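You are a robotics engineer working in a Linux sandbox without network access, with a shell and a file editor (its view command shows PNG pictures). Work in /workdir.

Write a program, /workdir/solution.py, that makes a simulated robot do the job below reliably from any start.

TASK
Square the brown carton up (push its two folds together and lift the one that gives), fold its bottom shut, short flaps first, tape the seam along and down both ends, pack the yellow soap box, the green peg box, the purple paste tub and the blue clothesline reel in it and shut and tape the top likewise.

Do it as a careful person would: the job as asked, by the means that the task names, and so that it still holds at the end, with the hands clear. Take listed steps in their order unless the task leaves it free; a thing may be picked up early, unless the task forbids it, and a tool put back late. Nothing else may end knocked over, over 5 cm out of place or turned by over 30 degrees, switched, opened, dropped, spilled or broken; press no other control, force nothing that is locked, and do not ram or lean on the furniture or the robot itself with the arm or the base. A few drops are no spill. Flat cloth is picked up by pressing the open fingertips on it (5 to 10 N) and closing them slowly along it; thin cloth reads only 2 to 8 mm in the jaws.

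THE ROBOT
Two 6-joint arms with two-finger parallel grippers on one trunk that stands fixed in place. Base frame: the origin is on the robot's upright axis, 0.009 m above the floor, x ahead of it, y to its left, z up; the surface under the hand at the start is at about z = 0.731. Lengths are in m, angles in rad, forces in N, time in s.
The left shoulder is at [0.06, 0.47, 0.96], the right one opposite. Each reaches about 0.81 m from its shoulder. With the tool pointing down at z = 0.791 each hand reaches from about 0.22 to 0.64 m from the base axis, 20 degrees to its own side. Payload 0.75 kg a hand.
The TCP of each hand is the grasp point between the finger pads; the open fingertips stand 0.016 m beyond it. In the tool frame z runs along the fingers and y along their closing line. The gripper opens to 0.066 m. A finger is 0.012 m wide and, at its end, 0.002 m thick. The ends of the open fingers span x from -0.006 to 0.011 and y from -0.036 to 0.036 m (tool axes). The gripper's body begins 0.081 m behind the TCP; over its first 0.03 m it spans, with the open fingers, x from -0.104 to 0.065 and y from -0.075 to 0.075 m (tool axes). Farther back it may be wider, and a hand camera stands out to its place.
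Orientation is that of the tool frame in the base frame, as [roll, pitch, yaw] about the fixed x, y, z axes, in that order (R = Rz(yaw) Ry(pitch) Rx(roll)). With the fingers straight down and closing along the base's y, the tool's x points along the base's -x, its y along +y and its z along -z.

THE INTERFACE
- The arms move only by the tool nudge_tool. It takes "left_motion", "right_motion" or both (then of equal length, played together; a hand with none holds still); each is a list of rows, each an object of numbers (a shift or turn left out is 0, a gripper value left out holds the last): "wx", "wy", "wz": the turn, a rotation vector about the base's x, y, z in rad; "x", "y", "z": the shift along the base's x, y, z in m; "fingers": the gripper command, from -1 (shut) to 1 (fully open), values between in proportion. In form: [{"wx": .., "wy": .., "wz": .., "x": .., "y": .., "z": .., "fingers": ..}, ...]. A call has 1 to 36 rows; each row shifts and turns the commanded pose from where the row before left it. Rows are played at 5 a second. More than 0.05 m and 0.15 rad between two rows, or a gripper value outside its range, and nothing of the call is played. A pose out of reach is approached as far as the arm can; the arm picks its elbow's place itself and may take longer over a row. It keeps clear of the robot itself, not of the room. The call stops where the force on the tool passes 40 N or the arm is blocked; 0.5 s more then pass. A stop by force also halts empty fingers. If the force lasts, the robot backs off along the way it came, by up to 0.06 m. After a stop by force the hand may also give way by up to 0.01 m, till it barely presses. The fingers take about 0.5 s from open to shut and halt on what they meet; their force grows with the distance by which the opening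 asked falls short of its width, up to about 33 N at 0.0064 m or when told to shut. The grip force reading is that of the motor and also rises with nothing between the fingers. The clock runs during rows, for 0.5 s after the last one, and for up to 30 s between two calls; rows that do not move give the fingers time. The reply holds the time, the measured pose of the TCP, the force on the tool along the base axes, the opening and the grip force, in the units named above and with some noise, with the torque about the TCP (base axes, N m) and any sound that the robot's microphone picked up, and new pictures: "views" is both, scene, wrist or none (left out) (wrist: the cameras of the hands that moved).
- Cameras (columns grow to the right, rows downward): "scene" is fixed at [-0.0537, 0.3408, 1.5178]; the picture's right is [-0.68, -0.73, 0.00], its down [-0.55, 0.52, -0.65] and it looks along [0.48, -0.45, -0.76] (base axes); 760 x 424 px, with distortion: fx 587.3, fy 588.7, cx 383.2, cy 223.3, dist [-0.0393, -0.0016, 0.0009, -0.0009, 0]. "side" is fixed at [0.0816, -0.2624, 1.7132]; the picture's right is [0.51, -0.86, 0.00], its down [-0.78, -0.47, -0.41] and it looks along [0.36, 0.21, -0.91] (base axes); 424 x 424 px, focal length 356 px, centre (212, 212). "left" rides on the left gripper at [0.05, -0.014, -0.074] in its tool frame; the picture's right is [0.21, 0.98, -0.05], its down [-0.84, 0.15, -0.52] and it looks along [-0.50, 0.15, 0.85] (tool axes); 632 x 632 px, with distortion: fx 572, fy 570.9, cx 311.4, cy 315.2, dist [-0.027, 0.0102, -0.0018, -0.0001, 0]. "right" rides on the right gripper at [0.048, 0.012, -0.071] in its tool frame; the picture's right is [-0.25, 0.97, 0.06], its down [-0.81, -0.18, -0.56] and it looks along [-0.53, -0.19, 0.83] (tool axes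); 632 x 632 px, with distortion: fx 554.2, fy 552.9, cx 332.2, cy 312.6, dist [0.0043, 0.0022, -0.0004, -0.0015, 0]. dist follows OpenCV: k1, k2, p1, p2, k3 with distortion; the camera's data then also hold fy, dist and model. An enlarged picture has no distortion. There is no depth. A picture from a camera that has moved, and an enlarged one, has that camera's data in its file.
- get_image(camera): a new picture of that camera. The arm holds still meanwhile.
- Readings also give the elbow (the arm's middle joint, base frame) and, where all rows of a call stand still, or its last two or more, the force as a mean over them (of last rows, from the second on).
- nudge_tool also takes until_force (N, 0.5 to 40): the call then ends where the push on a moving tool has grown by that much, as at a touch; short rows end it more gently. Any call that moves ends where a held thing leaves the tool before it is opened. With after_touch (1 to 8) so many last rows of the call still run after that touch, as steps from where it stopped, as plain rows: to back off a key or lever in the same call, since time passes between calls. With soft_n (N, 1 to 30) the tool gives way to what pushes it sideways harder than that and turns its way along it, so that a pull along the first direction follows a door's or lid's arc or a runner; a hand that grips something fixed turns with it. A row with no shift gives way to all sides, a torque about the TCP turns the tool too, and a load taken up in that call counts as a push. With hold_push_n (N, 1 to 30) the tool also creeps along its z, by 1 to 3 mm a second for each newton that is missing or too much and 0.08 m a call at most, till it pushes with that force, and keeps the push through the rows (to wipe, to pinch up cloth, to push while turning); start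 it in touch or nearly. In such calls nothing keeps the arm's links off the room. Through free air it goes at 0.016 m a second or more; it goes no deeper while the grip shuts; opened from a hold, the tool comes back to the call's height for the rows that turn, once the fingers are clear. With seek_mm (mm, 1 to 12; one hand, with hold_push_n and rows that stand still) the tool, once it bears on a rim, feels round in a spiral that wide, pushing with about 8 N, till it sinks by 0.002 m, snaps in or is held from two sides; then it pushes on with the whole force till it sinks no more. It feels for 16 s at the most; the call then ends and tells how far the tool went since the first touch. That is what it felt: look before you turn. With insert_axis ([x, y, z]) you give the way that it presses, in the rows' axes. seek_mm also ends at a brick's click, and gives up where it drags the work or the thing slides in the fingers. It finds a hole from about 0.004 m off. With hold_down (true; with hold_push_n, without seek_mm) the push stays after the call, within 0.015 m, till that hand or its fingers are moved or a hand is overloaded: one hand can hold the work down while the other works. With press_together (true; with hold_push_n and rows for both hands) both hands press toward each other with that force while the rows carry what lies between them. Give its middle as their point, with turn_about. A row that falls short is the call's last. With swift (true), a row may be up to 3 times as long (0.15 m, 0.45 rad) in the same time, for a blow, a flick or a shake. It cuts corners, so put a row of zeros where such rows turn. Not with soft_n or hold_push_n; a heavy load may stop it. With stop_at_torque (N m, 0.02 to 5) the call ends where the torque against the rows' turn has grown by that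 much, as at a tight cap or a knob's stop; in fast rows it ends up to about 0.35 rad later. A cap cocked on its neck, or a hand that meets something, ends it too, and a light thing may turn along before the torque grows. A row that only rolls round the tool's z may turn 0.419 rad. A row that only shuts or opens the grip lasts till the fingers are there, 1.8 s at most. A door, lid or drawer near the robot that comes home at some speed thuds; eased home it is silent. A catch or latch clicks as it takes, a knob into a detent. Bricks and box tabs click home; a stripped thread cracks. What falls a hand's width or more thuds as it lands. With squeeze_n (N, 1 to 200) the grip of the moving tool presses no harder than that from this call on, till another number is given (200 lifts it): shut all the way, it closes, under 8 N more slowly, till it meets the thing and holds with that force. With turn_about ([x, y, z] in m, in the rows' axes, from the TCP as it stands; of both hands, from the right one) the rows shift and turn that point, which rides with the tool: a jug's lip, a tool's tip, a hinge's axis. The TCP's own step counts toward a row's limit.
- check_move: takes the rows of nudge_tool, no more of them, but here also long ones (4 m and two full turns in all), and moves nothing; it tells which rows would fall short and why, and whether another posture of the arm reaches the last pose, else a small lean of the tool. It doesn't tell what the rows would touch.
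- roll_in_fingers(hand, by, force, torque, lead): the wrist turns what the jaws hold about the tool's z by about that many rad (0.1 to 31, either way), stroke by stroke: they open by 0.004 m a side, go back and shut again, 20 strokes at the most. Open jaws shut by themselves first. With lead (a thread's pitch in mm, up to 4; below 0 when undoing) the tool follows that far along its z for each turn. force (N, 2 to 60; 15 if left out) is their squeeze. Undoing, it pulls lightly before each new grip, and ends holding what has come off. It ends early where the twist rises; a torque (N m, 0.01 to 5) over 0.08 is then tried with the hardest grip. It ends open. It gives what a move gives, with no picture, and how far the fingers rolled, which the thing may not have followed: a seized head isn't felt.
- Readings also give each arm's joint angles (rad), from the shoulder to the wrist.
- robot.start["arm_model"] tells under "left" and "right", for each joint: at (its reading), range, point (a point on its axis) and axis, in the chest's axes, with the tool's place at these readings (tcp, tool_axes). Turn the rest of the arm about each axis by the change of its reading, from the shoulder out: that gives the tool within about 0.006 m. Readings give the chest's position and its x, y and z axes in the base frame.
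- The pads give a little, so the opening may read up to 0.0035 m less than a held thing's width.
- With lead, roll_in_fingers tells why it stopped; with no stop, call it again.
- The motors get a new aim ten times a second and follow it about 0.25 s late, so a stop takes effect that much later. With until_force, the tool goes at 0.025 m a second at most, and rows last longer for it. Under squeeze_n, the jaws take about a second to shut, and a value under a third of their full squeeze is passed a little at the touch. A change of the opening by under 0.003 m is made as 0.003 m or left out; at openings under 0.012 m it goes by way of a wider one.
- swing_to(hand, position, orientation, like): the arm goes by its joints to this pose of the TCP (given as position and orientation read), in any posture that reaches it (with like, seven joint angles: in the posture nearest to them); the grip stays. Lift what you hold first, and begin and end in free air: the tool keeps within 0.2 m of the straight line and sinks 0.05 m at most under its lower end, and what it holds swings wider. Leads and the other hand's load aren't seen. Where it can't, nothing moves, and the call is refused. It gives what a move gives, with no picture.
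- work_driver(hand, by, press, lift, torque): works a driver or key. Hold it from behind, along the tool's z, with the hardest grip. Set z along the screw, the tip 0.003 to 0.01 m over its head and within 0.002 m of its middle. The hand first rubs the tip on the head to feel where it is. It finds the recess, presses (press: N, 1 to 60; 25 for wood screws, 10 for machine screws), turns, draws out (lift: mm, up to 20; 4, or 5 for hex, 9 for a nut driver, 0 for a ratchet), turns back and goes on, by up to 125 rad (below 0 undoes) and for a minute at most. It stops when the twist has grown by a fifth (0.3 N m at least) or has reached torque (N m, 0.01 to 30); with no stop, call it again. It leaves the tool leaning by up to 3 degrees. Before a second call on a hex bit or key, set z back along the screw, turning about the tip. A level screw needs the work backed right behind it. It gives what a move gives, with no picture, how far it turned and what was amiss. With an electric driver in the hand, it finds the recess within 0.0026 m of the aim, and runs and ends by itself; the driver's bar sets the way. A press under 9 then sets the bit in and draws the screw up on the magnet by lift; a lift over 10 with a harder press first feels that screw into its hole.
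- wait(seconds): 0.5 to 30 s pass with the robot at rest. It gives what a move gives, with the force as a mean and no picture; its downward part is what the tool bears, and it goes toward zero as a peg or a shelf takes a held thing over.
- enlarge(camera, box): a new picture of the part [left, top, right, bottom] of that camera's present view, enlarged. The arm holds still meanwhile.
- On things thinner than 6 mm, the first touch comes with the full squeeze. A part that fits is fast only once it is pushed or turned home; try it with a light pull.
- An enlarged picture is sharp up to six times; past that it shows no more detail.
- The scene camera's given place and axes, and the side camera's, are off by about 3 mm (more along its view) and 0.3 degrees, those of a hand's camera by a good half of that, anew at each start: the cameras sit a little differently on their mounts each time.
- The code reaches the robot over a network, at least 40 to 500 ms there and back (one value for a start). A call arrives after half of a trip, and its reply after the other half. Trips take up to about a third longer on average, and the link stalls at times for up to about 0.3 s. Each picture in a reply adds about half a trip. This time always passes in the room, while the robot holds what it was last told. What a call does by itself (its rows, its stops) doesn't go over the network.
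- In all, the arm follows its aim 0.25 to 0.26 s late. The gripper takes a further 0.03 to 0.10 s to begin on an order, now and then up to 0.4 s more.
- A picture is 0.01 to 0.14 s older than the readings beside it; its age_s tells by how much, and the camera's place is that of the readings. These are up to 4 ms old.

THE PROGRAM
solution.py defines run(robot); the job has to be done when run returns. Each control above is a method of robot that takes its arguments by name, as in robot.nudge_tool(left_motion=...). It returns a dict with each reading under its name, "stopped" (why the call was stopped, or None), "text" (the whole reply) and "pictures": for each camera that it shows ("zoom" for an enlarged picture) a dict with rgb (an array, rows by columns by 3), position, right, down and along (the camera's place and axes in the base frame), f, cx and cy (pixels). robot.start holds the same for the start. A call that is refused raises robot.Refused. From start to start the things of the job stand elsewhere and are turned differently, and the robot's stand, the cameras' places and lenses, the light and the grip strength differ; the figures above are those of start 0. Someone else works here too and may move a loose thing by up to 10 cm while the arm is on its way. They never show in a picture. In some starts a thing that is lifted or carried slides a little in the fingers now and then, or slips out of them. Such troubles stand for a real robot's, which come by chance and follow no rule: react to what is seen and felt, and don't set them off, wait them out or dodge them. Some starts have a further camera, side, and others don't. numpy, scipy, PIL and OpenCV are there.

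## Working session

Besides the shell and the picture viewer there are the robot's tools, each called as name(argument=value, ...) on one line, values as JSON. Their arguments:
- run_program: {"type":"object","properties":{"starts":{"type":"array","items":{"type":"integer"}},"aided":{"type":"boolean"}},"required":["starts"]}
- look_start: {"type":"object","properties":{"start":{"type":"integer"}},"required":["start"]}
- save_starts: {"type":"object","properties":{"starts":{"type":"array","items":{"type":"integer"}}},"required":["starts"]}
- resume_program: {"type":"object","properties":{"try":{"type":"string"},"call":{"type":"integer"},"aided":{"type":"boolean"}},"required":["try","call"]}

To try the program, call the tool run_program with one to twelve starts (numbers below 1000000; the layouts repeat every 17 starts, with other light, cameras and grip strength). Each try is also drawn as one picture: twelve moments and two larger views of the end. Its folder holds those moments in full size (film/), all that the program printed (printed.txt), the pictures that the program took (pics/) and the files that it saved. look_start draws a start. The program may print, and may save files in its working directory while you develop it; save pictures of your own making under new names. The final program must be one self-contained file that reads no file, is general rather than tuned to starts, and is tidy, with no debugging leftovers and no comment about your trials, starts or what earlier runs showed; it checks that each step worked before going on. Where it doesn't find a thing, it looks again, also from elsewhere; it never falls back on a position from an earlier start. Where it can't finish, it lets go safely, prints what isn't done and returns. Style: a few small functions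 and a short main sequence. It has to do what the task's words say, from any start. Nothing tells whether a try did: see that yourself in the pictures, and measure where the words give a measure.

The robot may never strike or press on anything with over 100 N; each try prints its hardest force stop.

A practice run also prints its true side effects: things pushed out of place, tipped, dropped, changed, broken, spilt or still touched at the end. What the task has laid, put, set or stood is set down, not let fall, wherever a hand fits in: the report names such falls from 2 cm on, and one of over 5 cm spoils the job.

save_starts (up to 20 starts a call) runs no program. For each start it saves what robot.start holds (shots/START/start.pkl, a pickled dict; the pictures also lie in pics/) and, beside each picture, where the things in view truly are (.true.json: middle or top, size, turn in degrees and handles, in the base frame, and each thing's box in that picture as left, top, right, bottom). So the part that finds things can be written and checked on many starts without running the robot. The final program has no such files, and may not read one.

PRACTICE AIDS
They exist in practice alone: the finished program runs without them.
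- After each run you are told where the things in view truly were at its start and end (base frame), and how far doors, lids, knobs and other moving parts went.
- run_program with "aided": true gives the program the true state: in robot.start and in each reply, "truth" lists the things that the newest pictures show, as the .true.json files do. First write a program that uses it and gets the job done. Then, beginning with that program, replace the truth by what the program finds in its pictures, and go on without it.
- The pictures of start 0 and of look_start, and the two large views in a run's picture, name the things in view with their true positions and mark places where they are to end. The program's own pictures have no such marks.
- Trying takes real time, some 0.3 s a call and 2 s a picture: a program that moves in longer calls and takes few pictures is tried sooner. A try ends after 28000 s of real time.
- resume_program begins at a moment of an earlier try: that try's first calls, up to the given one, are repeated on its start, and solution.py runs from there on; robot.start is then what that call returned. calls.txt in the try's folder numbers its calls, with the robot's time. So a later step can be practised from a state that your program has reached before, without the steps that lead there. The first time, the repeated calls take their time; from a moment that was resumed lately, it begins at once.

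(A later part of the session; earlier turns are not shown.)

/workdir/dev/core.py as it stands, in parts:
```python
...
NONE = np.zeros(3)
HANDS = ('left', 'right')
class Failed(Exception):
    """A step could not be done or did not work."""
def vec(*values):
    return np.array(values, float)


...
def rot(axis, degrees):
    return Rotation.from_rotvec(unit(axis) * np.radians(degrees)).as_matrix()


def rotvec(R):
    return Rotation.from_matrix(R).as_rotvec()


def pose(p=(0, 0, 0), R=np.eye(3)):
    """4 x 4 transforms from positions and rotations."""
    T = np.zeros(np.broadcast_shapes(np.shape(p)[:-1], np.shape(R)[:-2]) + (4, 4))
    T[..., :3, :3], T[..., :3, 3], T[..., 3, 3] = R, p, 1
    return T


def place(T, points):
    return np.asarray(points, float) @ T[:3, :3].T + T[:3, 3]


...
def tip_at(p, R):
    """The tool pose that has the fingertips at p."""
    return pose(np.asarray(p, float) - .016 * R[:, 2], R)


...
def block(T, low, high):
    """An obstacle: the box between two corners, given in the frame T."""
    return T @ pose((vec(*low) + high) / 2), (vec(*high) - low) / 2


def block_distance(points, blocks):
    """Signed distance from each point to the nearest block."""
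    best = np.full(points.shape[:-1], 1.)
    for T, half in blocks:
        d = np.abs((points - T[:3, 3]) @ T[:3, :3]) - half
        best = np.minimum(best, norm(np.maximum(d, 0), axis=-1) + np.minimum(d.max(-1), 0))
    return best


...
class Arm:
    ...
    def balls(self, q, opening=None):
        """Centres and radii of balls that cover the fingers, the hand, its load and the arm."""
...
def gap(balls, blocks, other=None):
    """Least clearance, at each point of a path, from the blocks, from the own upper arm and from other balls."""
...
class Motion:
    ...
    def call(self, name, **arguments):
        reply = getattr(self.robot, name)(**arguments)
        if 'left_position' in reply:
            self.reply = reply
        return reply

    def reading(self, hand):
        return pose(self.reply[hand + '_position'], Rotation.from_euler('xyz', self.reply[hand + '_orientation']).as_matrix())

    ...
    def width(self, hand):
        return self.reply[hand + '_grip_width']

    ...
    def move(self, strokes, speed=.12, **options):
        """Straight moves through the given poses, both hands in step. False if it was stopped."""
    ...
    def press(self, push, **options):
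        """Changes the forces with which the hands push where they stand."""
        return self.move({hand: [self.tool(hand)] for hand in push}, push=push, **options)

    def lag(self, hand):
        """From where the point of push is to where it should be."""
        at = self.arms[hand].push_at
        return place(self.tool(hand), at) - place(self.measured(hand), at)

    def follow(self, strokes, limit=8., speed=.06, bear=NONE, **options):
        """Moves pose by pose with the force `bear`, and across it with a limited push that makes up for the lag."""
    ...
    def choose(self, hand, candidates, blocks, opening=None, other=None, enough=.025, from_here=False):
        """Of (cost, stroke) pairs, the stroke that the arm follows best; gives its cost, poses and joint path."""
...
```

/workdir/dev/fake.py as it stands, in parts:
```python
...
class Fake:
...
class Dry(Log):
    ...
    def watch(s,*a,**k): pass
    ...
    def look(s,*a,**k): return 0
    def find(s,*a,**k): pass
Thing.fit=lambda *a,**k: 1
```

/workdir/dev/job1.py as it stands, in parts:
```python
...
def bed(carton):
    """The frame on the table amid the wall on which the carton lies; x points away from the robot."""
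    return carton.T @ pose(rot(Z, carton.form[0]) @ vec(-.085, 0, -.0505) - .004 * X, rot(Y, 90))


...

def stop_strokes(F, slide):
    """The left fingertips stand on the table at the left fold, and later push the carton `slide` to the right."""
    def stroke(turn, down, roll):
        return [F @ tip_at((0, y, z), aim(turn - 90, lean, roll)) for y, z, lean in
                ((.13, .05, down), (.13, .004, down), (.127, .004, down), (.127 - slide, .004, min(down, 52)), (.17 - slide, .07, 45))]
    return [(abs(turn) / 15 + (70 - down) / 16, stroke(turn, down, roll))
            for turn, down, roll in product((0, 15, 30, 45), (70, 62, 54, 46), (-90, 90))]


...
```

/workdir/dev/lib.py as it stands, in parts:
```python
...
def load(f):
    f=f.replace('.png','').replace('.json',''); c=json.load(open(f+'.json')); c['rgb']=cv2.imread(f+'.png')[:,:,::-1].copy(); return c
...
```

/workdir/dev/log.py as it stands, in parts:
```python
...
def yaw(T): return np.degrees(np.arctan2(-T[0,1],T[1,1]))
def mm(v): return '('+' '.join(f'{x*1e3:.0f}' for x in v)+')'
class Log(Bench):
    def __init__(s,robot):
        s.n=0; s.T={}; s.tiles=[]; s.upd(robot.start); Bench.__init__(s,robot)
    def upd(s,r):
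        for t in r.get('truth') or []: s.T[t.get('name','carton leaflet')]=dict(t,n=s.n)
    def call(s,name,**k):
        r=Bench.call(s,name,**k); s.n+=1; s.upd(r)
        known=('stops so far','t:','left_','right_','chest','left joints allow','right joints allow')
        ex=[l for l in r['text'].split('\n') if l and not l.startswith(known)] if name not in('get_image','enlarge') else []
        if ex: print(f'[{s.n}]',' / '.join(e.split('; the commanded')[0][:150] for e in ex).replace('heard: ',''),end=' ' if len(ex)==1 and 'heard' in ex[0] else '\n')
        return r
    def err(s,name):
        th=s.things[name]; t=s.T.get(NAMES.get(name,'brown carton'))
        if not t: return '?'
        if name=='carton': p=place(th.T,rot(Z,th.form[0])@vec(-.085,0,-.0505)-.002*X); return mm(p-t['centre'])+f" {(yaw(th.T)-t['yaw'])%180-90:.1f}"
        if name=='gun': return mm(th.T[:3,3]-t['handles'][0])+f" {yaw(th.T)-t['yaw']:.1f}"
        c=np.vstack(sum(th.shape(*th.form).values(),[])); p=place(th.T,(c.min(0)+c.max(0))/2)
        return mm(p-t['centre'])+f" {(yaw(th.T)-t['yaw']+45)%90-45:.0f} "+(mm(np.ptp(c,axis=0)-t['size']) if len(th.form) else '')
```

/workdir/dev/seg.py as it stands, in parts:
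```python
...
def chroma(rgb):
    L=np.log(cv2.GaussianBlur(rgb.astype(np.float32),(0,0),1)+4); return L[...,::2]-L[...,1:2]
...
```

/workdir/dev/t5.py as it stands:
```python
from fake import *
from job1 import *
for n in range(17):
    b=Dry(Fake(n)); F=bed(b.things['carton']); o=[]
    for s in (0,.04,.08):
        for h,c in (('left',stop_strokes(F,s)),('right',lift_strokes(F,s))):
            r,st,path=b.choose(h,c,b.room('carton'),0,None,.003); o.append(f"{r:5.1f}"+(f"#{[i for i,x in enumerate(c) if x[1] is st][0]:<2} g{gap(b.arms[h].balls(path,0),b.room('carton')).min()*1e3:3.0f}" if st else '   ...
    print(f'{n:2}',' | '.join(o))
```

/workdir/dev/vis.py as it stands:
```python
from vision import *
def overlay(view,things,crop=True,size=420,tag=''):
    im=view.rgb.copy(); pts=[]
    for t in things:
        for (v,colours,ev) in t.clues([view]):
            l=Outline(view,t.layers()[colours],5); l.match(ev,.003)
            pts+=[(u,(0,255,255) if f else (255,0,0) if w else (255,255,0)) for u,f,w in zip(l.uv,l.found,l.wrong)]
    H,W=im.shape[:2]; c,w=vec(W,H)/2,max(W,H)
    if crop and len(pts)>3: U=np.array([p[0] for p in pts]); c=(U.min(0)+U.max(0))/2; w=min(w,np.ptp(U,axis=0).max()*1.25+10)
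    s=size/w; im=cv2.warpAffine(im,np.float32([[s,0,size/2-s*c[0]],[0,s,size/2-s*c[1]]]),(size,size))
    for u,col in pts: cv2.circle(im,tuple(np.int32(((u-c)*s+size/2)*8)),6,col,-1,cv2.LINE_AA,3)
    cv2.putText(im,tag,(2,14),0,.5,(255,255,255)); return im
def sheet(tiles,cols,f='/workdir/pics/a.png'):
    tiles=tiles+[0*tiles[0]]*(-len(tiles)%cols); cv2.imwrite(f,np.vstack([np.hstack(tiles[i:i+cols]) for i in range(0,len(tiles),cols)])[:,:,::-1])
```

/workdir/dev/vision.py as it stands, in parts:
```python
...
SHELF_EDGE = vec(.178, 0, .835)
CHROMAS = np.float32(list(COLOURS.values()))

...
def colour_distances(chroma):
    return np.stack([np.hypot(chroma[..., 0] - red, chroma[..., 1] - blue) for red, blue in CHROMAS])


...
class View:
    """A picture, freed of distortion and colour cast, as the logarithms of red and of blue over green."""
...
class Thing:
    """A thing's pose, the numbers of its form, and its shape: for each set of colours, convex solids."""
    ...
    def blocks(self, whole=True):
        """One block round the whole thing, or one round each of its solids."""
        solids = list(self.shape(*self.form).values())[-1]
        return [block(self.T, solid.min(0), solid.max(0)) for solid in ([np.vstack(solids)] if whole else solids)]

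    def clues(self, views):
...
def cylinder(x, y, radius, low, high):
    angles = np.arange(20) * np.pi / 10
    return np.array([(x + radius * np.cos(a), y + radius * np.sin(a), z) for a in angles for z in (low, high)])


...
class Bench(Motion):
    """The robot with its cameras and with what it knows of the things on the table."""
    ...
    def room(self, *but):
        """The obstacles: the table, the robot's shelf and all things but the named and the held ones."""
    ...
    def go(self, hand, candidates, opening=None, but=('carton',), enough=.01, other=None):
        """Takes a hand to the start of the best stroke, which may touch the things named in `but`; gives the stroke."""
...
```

```bash
cd /workdir/dev && cat > /tmp/p.py <<'E'
s=open('job1.py').read()
s=s[:s.index("def stop_strokes")]+'''def blade(side, down, slant, roll):
    """Shut fingers as a blade along a fold, leaning away from it to the side and slanted toward the robot."""
    return aim(-90 * side, down) @ rot(X, -side * slant) @ rot(Z, roll)


def stop_strokes(F, slide):
    """The left fingertips stand on the table at the left fold, and later push the carton `slide` to the right."""
    def stroke(down, slant, roll):
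        return [F @ tip_at((0, y, z + slant * 1e-4), blade(1, lean, slant, roll)) for y, z, lean in
                ((.131, .05, down), (.131, .004, down), (.127, .004, down), (.127 - slide, .004, 54), (.16 - slide, .07, 50))]
    return [(slant / 30 + (70 - down) / 16, stroke(down, slant, roll))
            for down, slant, roll in product((70, 62, 54), (0, 15, 30, 40), (-90, 90))]


def lift_strokes(F, slide):
    """The right fingertips feel the table, take the right fold and, lying in its groove, lead it up and over."""
    def stroke(down, slant, roll):
        start = [(-.3, .05, down), (-.3, .004 + slant * 1e-4, down), (-.3, .011, down), (-.288, .011, down), (-.285, .05, down), (-.285, .05, 48)]
        arc = [(*(vec(0, -.121 - np.interp(a, (40, 70), (0, slide)), .005) - .171 * rot(X, -a) @ Y)[1:], np.interp(a, (40, 90), (48, 70)))
               for a in range(20, 131, 10)]
        return [F @ tip_at((0, y, z), blade(-1, lean, slant, roll)) for y, z, lean in start + arc]
    return [(slant / 30 + (down - 74) / 8, stroke(down, slant, roll)) for down, slant, roll in product((74, 82, 90), (0, 15, 30), (90, -90))]
'''
open('job1.py','w').write(s)
E
python3 /tmp/p.py && python3 t5.py
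```

```text
 0   0.6#0  g  2 |   0.1#0  g  3 |   0.3#0  g  2 |   0.1#0  g  3 |   0.3#0  g  2 |   0.1#0  g  3
 1   1.9#0  g -6 |   0.1#0  g  3 |   0.3#0  g  2 |   0.1#0  g  3 |   0.3#0  g  2 |   0.1#0  g  3
 2   2.0#7  g  0 |   0.1#0  g  3 |   0.3#0  g  2 |   0.1#0  g  3 |   0.5#2  g  3 |   0.1#0  g  3
 3   1.5#7  g  5 |   0.1#0  g  3 |   0.2#0  g  2 |   0.1#0  g  3 |   0.3#0  g  2 |   0.1#0  g  3
 4   0.6#2  g  3 |   1.1#5  g  6 |   0.6#3  g  3 |   1.1#5  g  6 |   0.6#2  g  3 |   1.1#5  g  6
 5   0.8#0  g -1 |   0.1#0  g  3 |   0.3#0  g  2 |   0.1#0  g  3 |   0.3#0  g  2 |   0.1#0  g  3
 6   0.3#0  g  2 |   0.1#0  g  3 |   0.3#0  g  2 |   0.1#0  g  3 |   0.3#0  g  2 |   0.1#0  g  3
 7   0.3#0  g  2 |   0.1#0  g  3 |   0.3#0  g  2 |   0.1#0  g  3 |   1.1#2  g  3 |   0.1#0  g  3
 8   1.3#4  g  4 |   0.1#0  g  3 |   1.1#4  g  4 |   0.1#0  g  3 |   0.3#0  g  2 |   0.1#0  g  3
 9   4.1#16 g-10 |   0.1#0  g  3 |   0.6#2  g  3 |   0.1#0  g  3 |   1.3#2  g  3 |   0.1#0  g  3
10   3.3#0  g-13 |   0.1#0  g  3 |   2.0#0  g -7 |   0.1#0  g  3 |   0.3#0  g  2 |   0.1#0  g  3
11   7.4#18 g-11 |   0.1#0  g  3 |  12.7#6  g-25 |   0.1#0  g  3 |   inf         |   0.1#0  g  3
12   3.2#16 g -6 |   4.6#0  g-20 |   3.6#10 g  3 |   4.6#0  g-20 |   inf         |   4.6#0  g-20
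13   3.2#4  g -7 |   0.1#0  g  3 |   2.9#0  g -9 |   0.1#0  g  3 |   2.4#0  g -9 |   0.1#0  g  3
14   0.5#0  g  2 |   0.1#0  g  3 |   0.3#0  g  2 |   0.1#0  g  3 |   0.3#0  g  2 |   0.1#0  g  3
15   2.0#0  g -7 |   0.1#0  g  3 |   0.2#0  g  2 |   0.1#0  g  3 |   0.7#2  g  3 |   0.1#0  g  3
16   1.2#4  g  4 |   2.1#12 g  3 |   0.7#0  g  2 |   2.1#12 g  3 |   0.3#0  g  2 |   2.1#12 g  3
```

```bash
cd /workdir/dev && cat > /tmp/p.py <<'E'
s=open('core.py').read()
s=s.replace('''    """Signed distance from each point to the nearest block."""''','''    """Signed distance from each point to the nearest block; one with only a radius and a half height is a cylinder."""''')
s=s.replace('''        d = np.abs((points - T[:3, 3]) @ T[:3, :3]) - half
''','''        d = np.abs((points - T[:3, 3]) @ T[:3, :3])
        d = (d if len(half) == 3 else np.stack([norm(d[..., :2], axis=-1), d[..., 2]], -1)) - half
''')
open('core.py','w').write(s)
s=open('vision.py').read()
s=s.replace('''        return [block(self.T, solid.min(0), solid.max(0)) for solid in ([np.vstack(solids)] if whole else solids)]
''','''        for solid in [np.vstack(solids)] if whole else solids:
            T, half = block(self.T, solid.min(0), solid.max(0))
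            yield T, half[1:] if len(solid) == 2 * FACETS else half
''')
s=s.replace("np.arange(20) * np.pi / 10","np.arange(FACETS) * 2 * np.pi / FACETS").replace("CHROMAS = np","FACETS = 20\nCHROMAS = np")
open('vision.py','w').write(s)
s=open('job1.py').read()
s=s[:s.index("def stop_strokes")]+'''def stop_strokes(F):
    """The left fingertips stand on the table at the left fold."""
    def stroke(x, down, slant, roll):
        return [F @ tip_at((x, y, z + slant * 1e-4), blade(1, down, slant, roll))
                for y, z in ((.131, .05), (.131, .004), (.127, .004), (.133, .03), (.2, .1))]
    return [(abs(x) * 30 + slant / 30 + (70 - down) / 16, stroke(x, down, slant, roll))
            for x, down, slant, roll in product((0, -.035), (70, 62, 54), (0, 15, 30, 40), (-90, 90))]


def lift_strokes(F):
    """The right fingertips feel the table, take the right fold and, lying in its groove, lead it up and over."""
    def stroke(x, down, slant, roll):
        start = [(-.3, .05, down), (-.3, .004 + slant * 1e-4, down), (-.3, .011, down), (-.288, .011, down), (-.285, .05, down), (-.285, .05, 48)]
        arc = [(*(vec(0, -.121, .005) - .171 * rot(X, -a) @ Y)[1:], np.interp(a, (40, 90), (48, 70))) for a in range(20, 131, 10)]
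        return [F @ tip_at((x, y, z), blade(-1, lean, slant, roll)) for y, z, lean in start + arc]
    return [(abs(x) * 30 + slant / 30 + (down - 74) / 8, stroke(x, down, slant, roll))
            for x, down, slant, roll in product((0, -.03, .03), (74, 82, 90), (0, 15, 30), (90, -90))]
'''
open('job1.py','w').write(s)
E
cat > t5.py <<'E'
from fake import *
from job1 import *
for n in range(17):
    b=Dry(Fake(n)); F=bed(b.things['carton']); o=[]
    for h,c in (('left',stop_strokes(F)),('right',lift_strokes(F))):
        r,st,path=b.choose(h,c,b.room('carton'),0,None,.003); o.append(f"{r:5.1f}"+(f"#{[i for i,x in enumerate(c) if x[1] is st][0]:<2} g{gap(b.arms[h].balls(path,0),b.room('carton')).min()*1e3:3.0f}" if st else '        '))
    print(f'{n:2}',' | '.join(o))
E
python3 /tmp/p.py && python3 t5.py | grep -v '#0 .*#0 '
```

```text
 4   0.1#0  g  3 |   1.1#5  g  6
 9   0.5#2  g  4 |   0.1#0  g  3
11   3.6#28 g -2 |   0.1#0  g  3
12   1.5#10 g  4 |   2.6#42 g -0
13   1.3#24 g  2 |   0.1#0  g  3
16   0.0#0  g  3 |   0.6#2  g  5
```

```bash
cd /workdir/dev && cat > /tmp/p.py <<'E'
s=open('job1.py').read()
s=s[:s.index("def stop_strokes")]+'''def stop_strokes(F):
    """The left fingertips stand on the table at the left fold."""
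    def stroke(x, down, slant, roll):
        return [F @ tip_at((x, y, z + slant * 1e-4), blade(1, down, slant, roll))
                for y, z in ((.131, .05), (.131, .012), (.131, .004), (.133, .03), (.22, .13))]
    return [(abs(x) * 30 + slant / 30 + (70 - down) / 16, stroke(x, down, slant, roll))
            for x, down, slant, roll in product((0, -.035), (70, 62, 54), (0, 15, 30, 40), (-90, 90))]


def lift_strokes(F):
    """The right fingertips feel the table, take the right fold and, lying in its groove, lead it up and over."""
    def stroke(x, down, slant, roll):
        start = [(-.302, z, down) for z in (.05, .012, .004 + slant * 1e-4, .013)] + [(-.286, .013, down), (-.283, .05, down), (-.283, .05, 48)]
        arc = [(*(vec(0, -.115, .008) - .171 * rot(X, -a) @ Y)[1:], np.interp(a, (40, 90), (48, 70))) for a in range(20, 131, 10)]
        return [F @ tip_at((x, y, z), blade(-1, lean, slant, roll)) for y, z, lean in start + arc]
    return [(abs(x) * 30 + slant / 30 + (down - 74) / 8, stroke(x, down, slant, roll))
            for x, down, slant, roll in product((0, -.03, .03), (74, 82, 90), (0, 15, 30), (90, -90))]


def square_up(bench):
    """Pushes the folds together, lifts the right one and holds the walls beyond square till they will stay square."""
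    carton = bench.things['carton']
    for _ in range(3):
        F = bed(carton)
        stop, lift = bench.go('left', stop_strokes(F), 0, enough=.003), bench.go('right', lift_strokes(F), 0, enough=.003)
        if bench.look(carton) < .004:
            break

    def squeeze(angle, force):
        push = F[:3, :3] @ rot(X, -angle) @ vec(0, force, min(angle / 20, 4))
        return dict(left=-push * (1, 1, 0) - 2 * Z, right=push)

    bench.follow(dict(left=stop[1:2], right=lift[1:2]), 2)
    bench.follow(dict(left=stop[2:3], right=lift[2:3]), 2, .02, -6 * Z)
    print('touch', bench.lag('left'), bench.lag('right'))  # dev
    lift = list(pose(-bench.lag('right') * Z) @ lift)
    bench.follow(dict(right=lift[3:4] * 2), 2)
    bench.move(dict(left=stop[2:3], right=lift[4:5]), .03, push=squeeze(0, 8))
    print('at', bench.lag('left'), bench.lag('right'))  # dev
    bench.move(dict(right=lift[5:7]), .05)
    bench.press(squeeze(0, 16))
    bench.note()  # dev
    bench.move(dict(left=stop[2:3], right=lift[7:10]), .05, push=squeeze(40, 14))
    bench.note()  # dev
    bench.move(dict(left=stop[2:3], right=lift[10:13]), .05, push=squeeze(70, 18) | dict(left=NONE))
    bench.note()  # dev
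    bench.move(dict(left=stop[3:]))
    bench.note()  # dev
    bench.move(dict(right=lift[13:16]), .05, push=squeeze(100, 14))
    bench.note()  # dev
    bench.move(dict(right=lift[16:]), .05, push=dict(right=-8 * Z))
    bench.note()  # dev
    bench.rest(60)
    bench.move(dict(right=lift[17:14:-1]), .05, push=dict(right=-5 * Z))
    bench.move(dict(right=[pose(.04 * Z) @ lift[14]]), .02, push=dict(right=NONE))
    carton.form[0] = 0
    carton.T = F @ inv(bed(carton)) @ carton.T
    bench.watch('left', carton, -35, down=35)
    bench.look(carton, (10,))
    if abs(carton.form[0]) > 15:
        raise Failed('the carton does not stay square')
'''
open('job1.py','w').write(s)
s=open('core.py').read()
s=s.replace('''    def reading(self, hand):''','''    def rest(self, seconds):
        for _ in range(seconds // 20):
            self.call('wait', seconds=20)

    def reading(self, hand):''')
open('core.py','w').write(s)
s=open('log.py').read()
s=s.replace("        if name=='carton': p=place(th.T,rot(Z,th.form[0])@vec(-.085,0,-.0505)-.002*X); return mm(p-t['centre'])+f\" {(yaw(th.T)-t['yaw'])%180-90:.1f}\"\n",
"""        if name=='carton': K,f=s.true_carton(); return mm(th.T[:3,3]-K[:3,3])+f" r{deg(rotvec(th.T[:3,:3]@K[:3,:3].T))} "+' '.join(f'{a:.0f}/{b:.0f}' for a,b in zip(th.form,f))
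""")
s=s.replace("        if name=='gun': return mm(th.T[:3,3]-t['handles'][0])+f\" {yaw(th.T)-t['yaw']:.1f}\"","        if name=='gun': return mm(th.T[:3,3]-t['handles'][0])+mm(place(th.T,(.0935,.0167,0))-t['centre'])")
s=s.replace("(mm(np.ptp(c,axis=0)-t['size']) if len(th.form) else '')","(mm(np.sort(np.ptp(c,axis=0))-np.sort(t['size'])) if len(th.form) else '')")
s=s.replace("class Log(Bench):","""def deg(v): return mm(np.degrees(v)/1e3)
_fit=Thing.fit
def fit(t,views,*a,**k): t.q=_fit(t,views,*a,**k); LAST[:]=views; return t.q
Thing.fit=fit; LAST=[]
class Log(Bench):
    quiet=False""")
s+='''    def true_carton(s):
        nm=max(t['n'] for k,t in s.T.items() if k.startswith('brown'))
        T={k[13:]:t for k,t in s.T.items() if k.startswith('brown') and t['n']>=s.moved}
        a=s.a=next((180-T[k]['now'] if k[0]=='b' else T[k]['now'] for k in('back wall','left wall','right wall') if k in T),getattr(s,'a',2))
        d=.17*vec(0,-np.cos(np.radians(a)),np.sin(np.radians(a))); mid=dict(front=-d/2,back=d/2,left=.12*Y,right=-.12*Y); A=[];B=[]
        for w,c in mid.items():
            for e,sg in(('top',1),('bottom',-1)):
                k=f'{w} {e} flap'
                if k in T: A.append(c+X*sg*(.0505 if w in('front','back') else .0465)); B.append(T[k]['pivot'])
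        if '' in T: A.append(-d/2-.002*Z); B.append(T['']['centre'])
        if len(A)<3: return np.eye(4),np.zeros(5)
        A=np.array(A);B=np.array(B); R=Rotation.align_vectors(B-B.mean(0),A-A.mean(0))[0].as_matrix(); M=pose(B.mean(0)-R@A.mean(0),R)
        up=R[2,0]>.7; K=M@pose(R=rot(Y,90 if up else -90))@pose(.0505*Z)
        return K,[(a-90)*(-1 if up else 1)]+[T.get(f"{w} {'top' if up else 'bottom'} flap",{}).get('now',np.nan) for w in (('front','left','back','right') if up else ('back','left','front','right'))]
    def note(s,tag=''):
        s.call('get_image',camera=s.fixed[-1]); K,f=s.true_carton()
        print('  ',s.n,tag,mm(place(K,-.0505*Z)),f'y{yaw(K):.0f} t{deg(np.arcsin(K[2,:2]))}',*[f'{a:.0f}' for a in f],'lag',*[mm(rot(Z,-yaw(K))@s.lag(h)) for h in HANDS])
    def show(s,thing,tag):
        sheet([overlay(v,[thing],size=380,tag=f'{s.n} {v.camera}') for v in LAST[-4:]],4,f'look{s.n}.jpg')
        print('  ',s.n,tag,thing.name[:6],f'q{thing.q:.2f}',mm(thing.T[:2,3])+f'{yaw(thing.T):.0f}','err',s.err(thing.name))
    def look(s,thing,*a,**k):
        try: return Bench.look(s,thing,*a,**k)
        finally: s.show(thing,'look')
    def carry(s,hand,thing,*a,**k):
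        H=Bench.carry(s,hand,thing,*a,**k); s.show(thing,f'held{mm(H[:3,3])}a{np.degrees(np.arctan2(H[0,2],-H[2,2])):.0f} w{s.width(hand)*1e3:.0f}'); return H
    def save(s,stage):
        r=s.robot; s.robot=None; os.makedirs('st',exist_ok=True); pickle.dump((stage,s),open(f"st/{s.reply['t']:.1f}_{s.reply['left_position'][0]:.3f}.pkl",'wb')); s.robot=r
def main(robot,stages,last=None):
    import traceback
    first=0
    if robot.start['t']>1:
        f=sorted(glob.glob(f"/workdir/runs/*/st/{robot.start['t']:.1f}_{robot.start['left_position'][0]:.3f}.pkl"))[-1]; first,b=pickle.load(open(f,'rb')); b.robot=robot
    else: b=Log(robot)
    for i,(words,step) in list(enumerate(stages))[first:last]:
        try: step(b)
        except Failed as e:
            print('FAILED',b.n,words,':',e,[f'{f.name}:{f.lineno}' for f in traceback.extract_tb(e.__traceback__)[1:]]); return
        b.save(i+1); print(f'== {b.n} done:',words)
        if i==0: print('  ',*[k[:3]+b.err(k)+f'q{t.q:.1f}' for k,t in b.things.items()])
'''
s=s.replace("s.n+=1; s.upd(r)\n","s.n+=1; s.upd(r)\n        if name not in('get_image','enlarge'): s.moved=s.n\n").replace("s.n=0; s.T={}","s.n=s.moved=0; s.T={}")
open('log.py','w').write(s)
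s=open('fake.py').read().replace("    def find(s,*a,**k): pass\n","    def find(s,*a,**k): pass\n    def note(s,*a): pass\n    def show(s,*a): pass\n")
open('fake.py','w').write(s)
E
python3 /tmp/p.py; cat > ../solution.py <<'E'
import sys; sys.path.insert(0,'/workdir/dev')
from log import main
from job1 import *
def run(robot): main(robot,[('survey',survey),('square',square_up)])
E
cat > t6.py <<'E'
from fake import *
from job1 import *
import io,contextlib
for n in range(17):
    b=Dry(Fake(n))
    with contextlib.redirect_stdout(io.StringIO()): square_up(b)
E
time python3 t6.py
```

```text
real	0m4.507s
user	0m4.652s
sys	0m0.174s
```

run_program(starts=[11,12], aided=true)

```text
start 11: the program ran to its end; ended at 182 s after 88 calls; force stops 0; side effects: none; picture: runs/074_start11/film.png
truly, at the start (base frame, m): brown carton middle [0.413, -0.245, 0.739], turned -103.0 degrees; yellow soap box middle [0.559, -0.01, 0.767], turned -66.0 degrees; brown carton inside top [0.369, -0.235, 0.826], turned -103.0 degrees; green peg box middle [0.476, -0.008, 0.769], turned 117.0 degrees; purple paste tub middle [0.393, -0.045, 0.769], turned 87.0 degrees; blue clothesline reel middle [0.398, 0.056, 0.767], turned 97.0 degrees; brown carton left bottom flap middle [0.333, -0.191, 0.746], turned to 0.0 degrees (shut 90.0, open 0.0); brown carton front bottom flap middle [0.321, -0.224, 0.739], turned to 0.0 degrees (shut 90.0, open 0.0); brown carton left wall middle [0.42, -0.211, 0.746], turned to 2.0 degrees (shut 90.0, open 0.0); brown carton back bottom flap middle [0.284, -0.39, 0.749], turned to 0.0 degrees (shut 90.0, open 0.0); brown carton left top flap middle [0.508, -0.23, 0.746], turned to 0.0 degrees (shut 90.0, open 0.0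); brown carton front top flap middle [0.504, -0.265, 0.739], turned to 0.0 degrees (shut 90.0, open 0.0); brown carton back wall middle [0.375, -0.411, 0.749], turned to 178.0 degrees (shut 90.0, open 0.0); brown carton right bottom flap middle [0.28, -0.425, 0.742], turned to -0.0 degrees (shut 90.0, open 0.0); brown carton right wall middle [0.368, -0.445, 0.742], turned to 2.0 degrees (shut 90.0, open 0.0); brown carton back top flap middle [0.467, -0.431, 0.749], turned to 0.0 degrees (shut 90.0, open 0.0)
truly, at the end (base frame, m): brown carton middle [0.417, -0.275, 0.739], turned -101.0 degrees; yellow soap box middle [0.559, -0.009, 0.767], turned -66.0 degrees; brown carton inside top [0.374, -0.266, 0.826], turned -101.0 degrees; green peg box middle [0.477, -0.007, 0.769], turned 116.0 degrees; purple paste tub middle [0.393, -0.043, 0.769], turned 87.0 degrees; blue clothesline reel middle [0.399, 0.057, 0.767], turned 97.0 degrees; brown carton back wall middle [0.419, -0.264, 0.912], turned to 86.5 degrees (shut 90.0, open 0.0); brown carton back bottom flap middle [0.327, -0.246, 0.912], turned to 0.0 degrees (shut 90.0, open 0.0); brown carton right wall middle [0.395, -0.389, 0.826], turned to 93.5 degrees (shut 90.0, open 0.0); brown carton back top flap middle [0.512, -0.282, 0.912], turned to 0.0 degrees (shut 90.0, open 0.0); brown carton right bottom flap middle [0.307, -0.372, 0.826], turned to -0.0 degrees (shut 90.0, open 0.0); brown carton right top flap middle [0.484, -0.406, 0.826], turned to -0.0 degrees (shut 90.0, open 0.0); goods board middle [0.476, -0.011, 0.744], turned 80.0 degrees; brown carton left wall middle [0.441, -0.15, 0.826], turned to 93.5 degrees (shut 90.0, open 0.0); brown carton left bottom flap middle [0.353, -0.133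, 0.826], turned to 1.0 degrees (shut 90.0, open 0.0); brown carton left top flap middle [0.53, -0.167, 0.826], turned to -0.1 degrees (shut 90.0, open 0.0)
truly, parts that move: brown carton left bottom flap turns from 90 (shut) to 0 (open) degrees: 0 at the start, 0 to 6.3 on the way, 1 at the end; brown carton front bottom flap turns from 90 (shut) to 0 (open) degrees: 0 at the start, -0.2 to 0 on the way, 0 at the end; brown carton left wall turns from 90 (shut) to 0 (open) degrees: 2 at the start, 2 to 135 on the way, 93.5 at the end; brown carton back bottom flap turns from 90 (shut) to 0 (open) degrees: 0 at the start, 0 to 0 on the way, 0 at the end; brown carton left top flap turns from 90 (shut) to 0 (open) degrees: 0 at the start, -0.1 to 0 on the way, -0.1 at the end; brown carton front top flap turns from 90 (shut) to 0 (open) degrees: 0 at the start, 0 to 0 on the way, 0 at the end; brown carton back wall turns from 90 (shut) to 0 (open) degrees: 178 at the start, 45 to 178 on the way, 86.5 at the end; brown carton right bottom flap turns from 90 (shut) to 0 (open) degrees: -0 at the start, -0 to -0 on the way, -0 at the end
== 50 done: survey
   car(-3 -3 1) r(-0 -0 -1) -88/-88 0/0 0/0 0/nan 0/-0q1.0 boa(0 -3 1) -0 (-1 0 -0)q1.0 lea?q0.8 gun(0 -3 1)(0 -4 1)q0.9 soa(-1 -4 1) -1 (-1 -1 -2)q0.9 peg(1 -3 1) -1 (-1 -1 -3)q0.9 clo(0 -5 2) -2 (3 4 4)q0.9 pas(-0 -0 1) -37 (-0 4 4)q0.6
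   57 look carton q0.94 (343 -319)-13 err (-2 -3 2) r(-0 0 -0) -88/-88 0/0 0/0 0/0 0/-0
touch [0.003 0.001 0.   ] [ 0.002 -0.002  0.003]
at [0.011 0.005 0.002] [ 0.003  0.002 -0.   ]
   65  (396 -323 764) y-12 t(90 0) -74 -0 -0 0 -0 lag (9 7 2) (-0 -1 -1)
   67  (399 -307 797) y-12 t(90 0) -48 -0 -0 0 -0 lag (9 8 1) (1 1 0)
   69  (408 -274 820) y-13 t(90 0) -22 -0 6 -0 -0 lag (5 3 2) (0 9 6)
   71  (408 -258 820) y-13 t(90 0) -22 -0 3 0 -0 lag (-1 -1 -0) (6 -6 5)
   73  (418 -215 826) y-13 t(90 0) 9 -0 3 0 -0 lag (-0 -2 1) (5 -6 2)
   75  (428 -199 808) y-13 t(88 2) 45 0 1 0 -0 lag (-7 -12 1) (-2 10 6)
   88 look carton q0.96 (368 -263)-11 err (-1 -3 3) r(0 0 -0) 4/4 0/0 0/1 0/0 0/-0
== 88 done: square

start 12: the program ran to its end; ended at 104 s after 68 calls; force stops 0; side effects: none; picture: runs/074_start12/film.png
truly, at the start (base frame, m): brown carton middle [0.311, -0.283, 0.737], turned -88.0 degrees; yellow soap box middle [0.288, 0.004, 0.764], turned 83.0 degrees; brown carton inside top [0.267, -0.285, 0.824], turned -88.0 degrees; green peg box middle [0.378, 0.013, 0.765], turned -18.0 degrees; purple paste tub middle [0.483, 0.053, 0.765], turned 143.0 degrees; blue clothesline reel middle [0.474, -0.037, 0.766], turned 122.0 degrees; brown carton back wall middle [0.318, -0.453, 0.747], turned to 178.0 degrees (shut 90.0, open 0.0); brown carton back bottom flap middle [0.225, -0.457, 0.747], turned to 0.0 degrees (shut 90.0, open 0.0); brown carton left wall middle [0.31, -0.248, 0.744], turned to 2.0 degrees (shut 90.0, open 0.0); brown carton front bottom flap middle [0.218, -0.287, 0.737], turned to 0.0 degrees (shut 90.0, open 0.0); brown carton left bottom flap middle [0.22, -0.252, 0.744], turned to 0.0 degrees (shut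 90.0, open 0.0); brown carton back top flap middle [0.412, -0.449, 0.747], turned to 0.0 degrees (shut 90.0, open 0.0); brown carton front top flap middle [0.405, -0.279, 0.737], turned to 0.0 degrees (shut 90.0, open 0.0); brown carton left top flap middle [0.4, -0.245, 0.744], turned to 0.0 degrees (shut 90.0, open 0.0); carton leaflet middle [0.598, -0.42, 0.868], turned -89.0 degrees; red tape gun middle [0.262, -0.662, 0.765], turned 5.0 degrees
truly, at the end (base frame, m): brown carton middle [0.311, -0.283, 0.737], turned -88.0 degrees; yellow soap box middle [0.288, 0.004, 0.764], turned 83.0 degrees; brown carton inside top [0.267, -0.285, 0.824], turned -88.0 degrees; green peg box middle [0.378, 0.013, 0.765], turned -18.0 degrees; purple paste tub middle [0.483, 0.053, 0.765], turned 143.0 degrees; blue clothesline reel middle [0.474, -0.037, 0.766], turned 122.0 degrees; red tape gun middle [0.262, -0.662, 0.765], turned 5.0 degrees; goods board middle [0.382, 0.019, 0.742], turned -91.0 degrees; brown carton right wall middle [0.32, -0.488, 0.74], turned to 2.0 degrees (shut 90.0, open 0.0); brown carton right bottom flap middle [0.23, -0.492, 0.74], turned to -0.0 degrees (shut 90.0, open 0.0); brown carton back wall middle [0.318, -0.453, 0.747], turned to 178.0 degrees (shut 90.0, open 0.0); brown carton back bottom flap middle [0.225, -0.457, 0.747], turned to 0.0 degrees (shut 90.0, open 0.0); brown carton right top flap middle [0.41, -0.484, 0.74], turned to -0.0 degrees (shut 90.0, open 0.0); brown carton back top flap middle [0.412, -0.449, 0.747], turned to 0.0 degrees (shut 90.0, open 0.0); carton leaflet middle [0.598, -0.42, 0.868], turned -89.0 degrees
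truly, parts that move: brown carton back wall turns from 90 (shut) to 0 (open) degrees: 178 at the start, 178 to 178 on the way, 178 at the end; brown carton back bottom flap turns from 90 (shut) to 0 (open) degrees: 0 at the start, 0 to 0 on the way, 0 at the end; brown carton left wall turns from 90 (shut) to 0 (open) degrees: 2 at the start, 2 to 2 on the way, 2 at the end; brown carton front bottom flap turns from 90 (shut) to 0 (open) degrees: 0 at the start, 0 to 0 on the way, 0 at the end; brown carton left bottom flap turns from 90 (shut) to 0 (open) degrees: 0 at the start, 0 to 0 on the way, 0 at the end; brown carton back top flap turns from 90 (shut) to 0 (open) degrees: 0 at the start, 0 to 0 on the way, 0 at the end; brown carton front top flap turns from 90 (shut) to 0 (open) degrees: 0 at the start, 0 to 0 on the way, 0 at the end; brown carton left top flap turns from 90 (shut) to 0 (open) degrees: 0 at the start, 0 to 0 on the way, 0 at the end
FAILED 68 survey : the peg box is not to be seen ['survey:42', 'find:382']
```

```bash
cd /workdir/dev
cat > t7.py <<'E'
from log import *
import json,sys
def load(f):
    p=json.load(open(f[:-4]+'.json')); p['rgb']=cv2.imread(f)[:,:,::-1].copy(); return View(f.split('_')[-1][:-4],p)
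PAL=np.uint8([(128,128,128),(40,90,70),(150,100,60),(255,140,0),(255,0,0),(255,255,0),(0,255,0),(0,0,255),(200,0,255)])
if __name__=='__main__':
    V=[load(f) for f in sys.argv[1:]]; r=lambda im:cv2.resize(im,(400,400))
    sheet([r(v.rgb) for v in V]+[r(PAL[colour_distances(v.chroma).argmin(0)]) for v in V],len(V))
E
ls ../runs/074_start12/pics/*.png | xargs -n1 basename | tr '\n' ' '
```

```text
000_left.png 000_right.png 000_scene.png 000_side.png 003_scene.png 004_side.png 005_right.png 009_left.png 014_left.png 020_left.png 022_left.png 025_left.png 027_left.png 030_right.png 032_right.png 035_right.png 037_right.png 040_right.png 042_right.png 043_zoom.png 044_zoom.png 047_scene.png 048_side.png 049_left.png 050_right.png 053_scene.png 054_side.png 055_left.png 056_scene.png 057_right.png 058_left.png 059_side.png 060_zoom.png 061_zoom.png 062_left.png 065_scene.png 066_side.png 067_left.png 072_scene.png 073_side.png 074_left.png 079_scene.png 080_side.png 081_left.png 
```

```bash
cd /workdir/dev && P=../runs/074_start12/pics; python3 t7.py $P/060_zoom.png $P/061_zoom.png $P/062_left.png $P/067_left.png; python3 - <<'E'
from t7 import *
for f in ('060_zoom','061_zoom','062_left'):
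    v=load(f'../runs/074_start12/pics/{f}.png'); c=v.chroma.reshape(-1,2); H,xe,ye=np.histogram2d(*c.T,bins=60,range=[(-1.5,1.5)]*2); H=ndimage.gaussian_filter(H,.7); m=(H==ndimage.maximum_filter(H,3))&(H>60)
    print(f,v.rgb.shape,[(round(xe[i]+.025,2).item(),round(ye[j]+.025,2).item(),int(H[i,j])) for i,j in zip(*np.nonzero(m))])
E
```

```text
060_zoom (422, 760, 3) [(-0.62, -0.37, 321), (-0.22, -0.17, 10432), (0.02, 0.02, 34285), (0.13, -1.18, 633), (0.23, -0.32, 12813), (0.23, -0.12, 554)]
061_zoom (424, 424, 3) [(-0.68, -0.42, 317), (-0.42, 0.52, 291), (-0.22, -0.17, 17665), (0.02, -0.02, 8601), (0.13, -1.08, 95), (0.23, -0.32, 7122), (0.33, 0.63, 314)]
062_left (632, 632, 3) [(-0.68, -0.42, 480), (-0.57, -0.37, 455), (-0.37, 0.43, 539), (-0.22, -0.17, 24311), (-0.02, -0.02, 18793), (0.13, -0.98, 1273), (0.18, -0.27, 20141), (0.28, 0.58, 505)]
```

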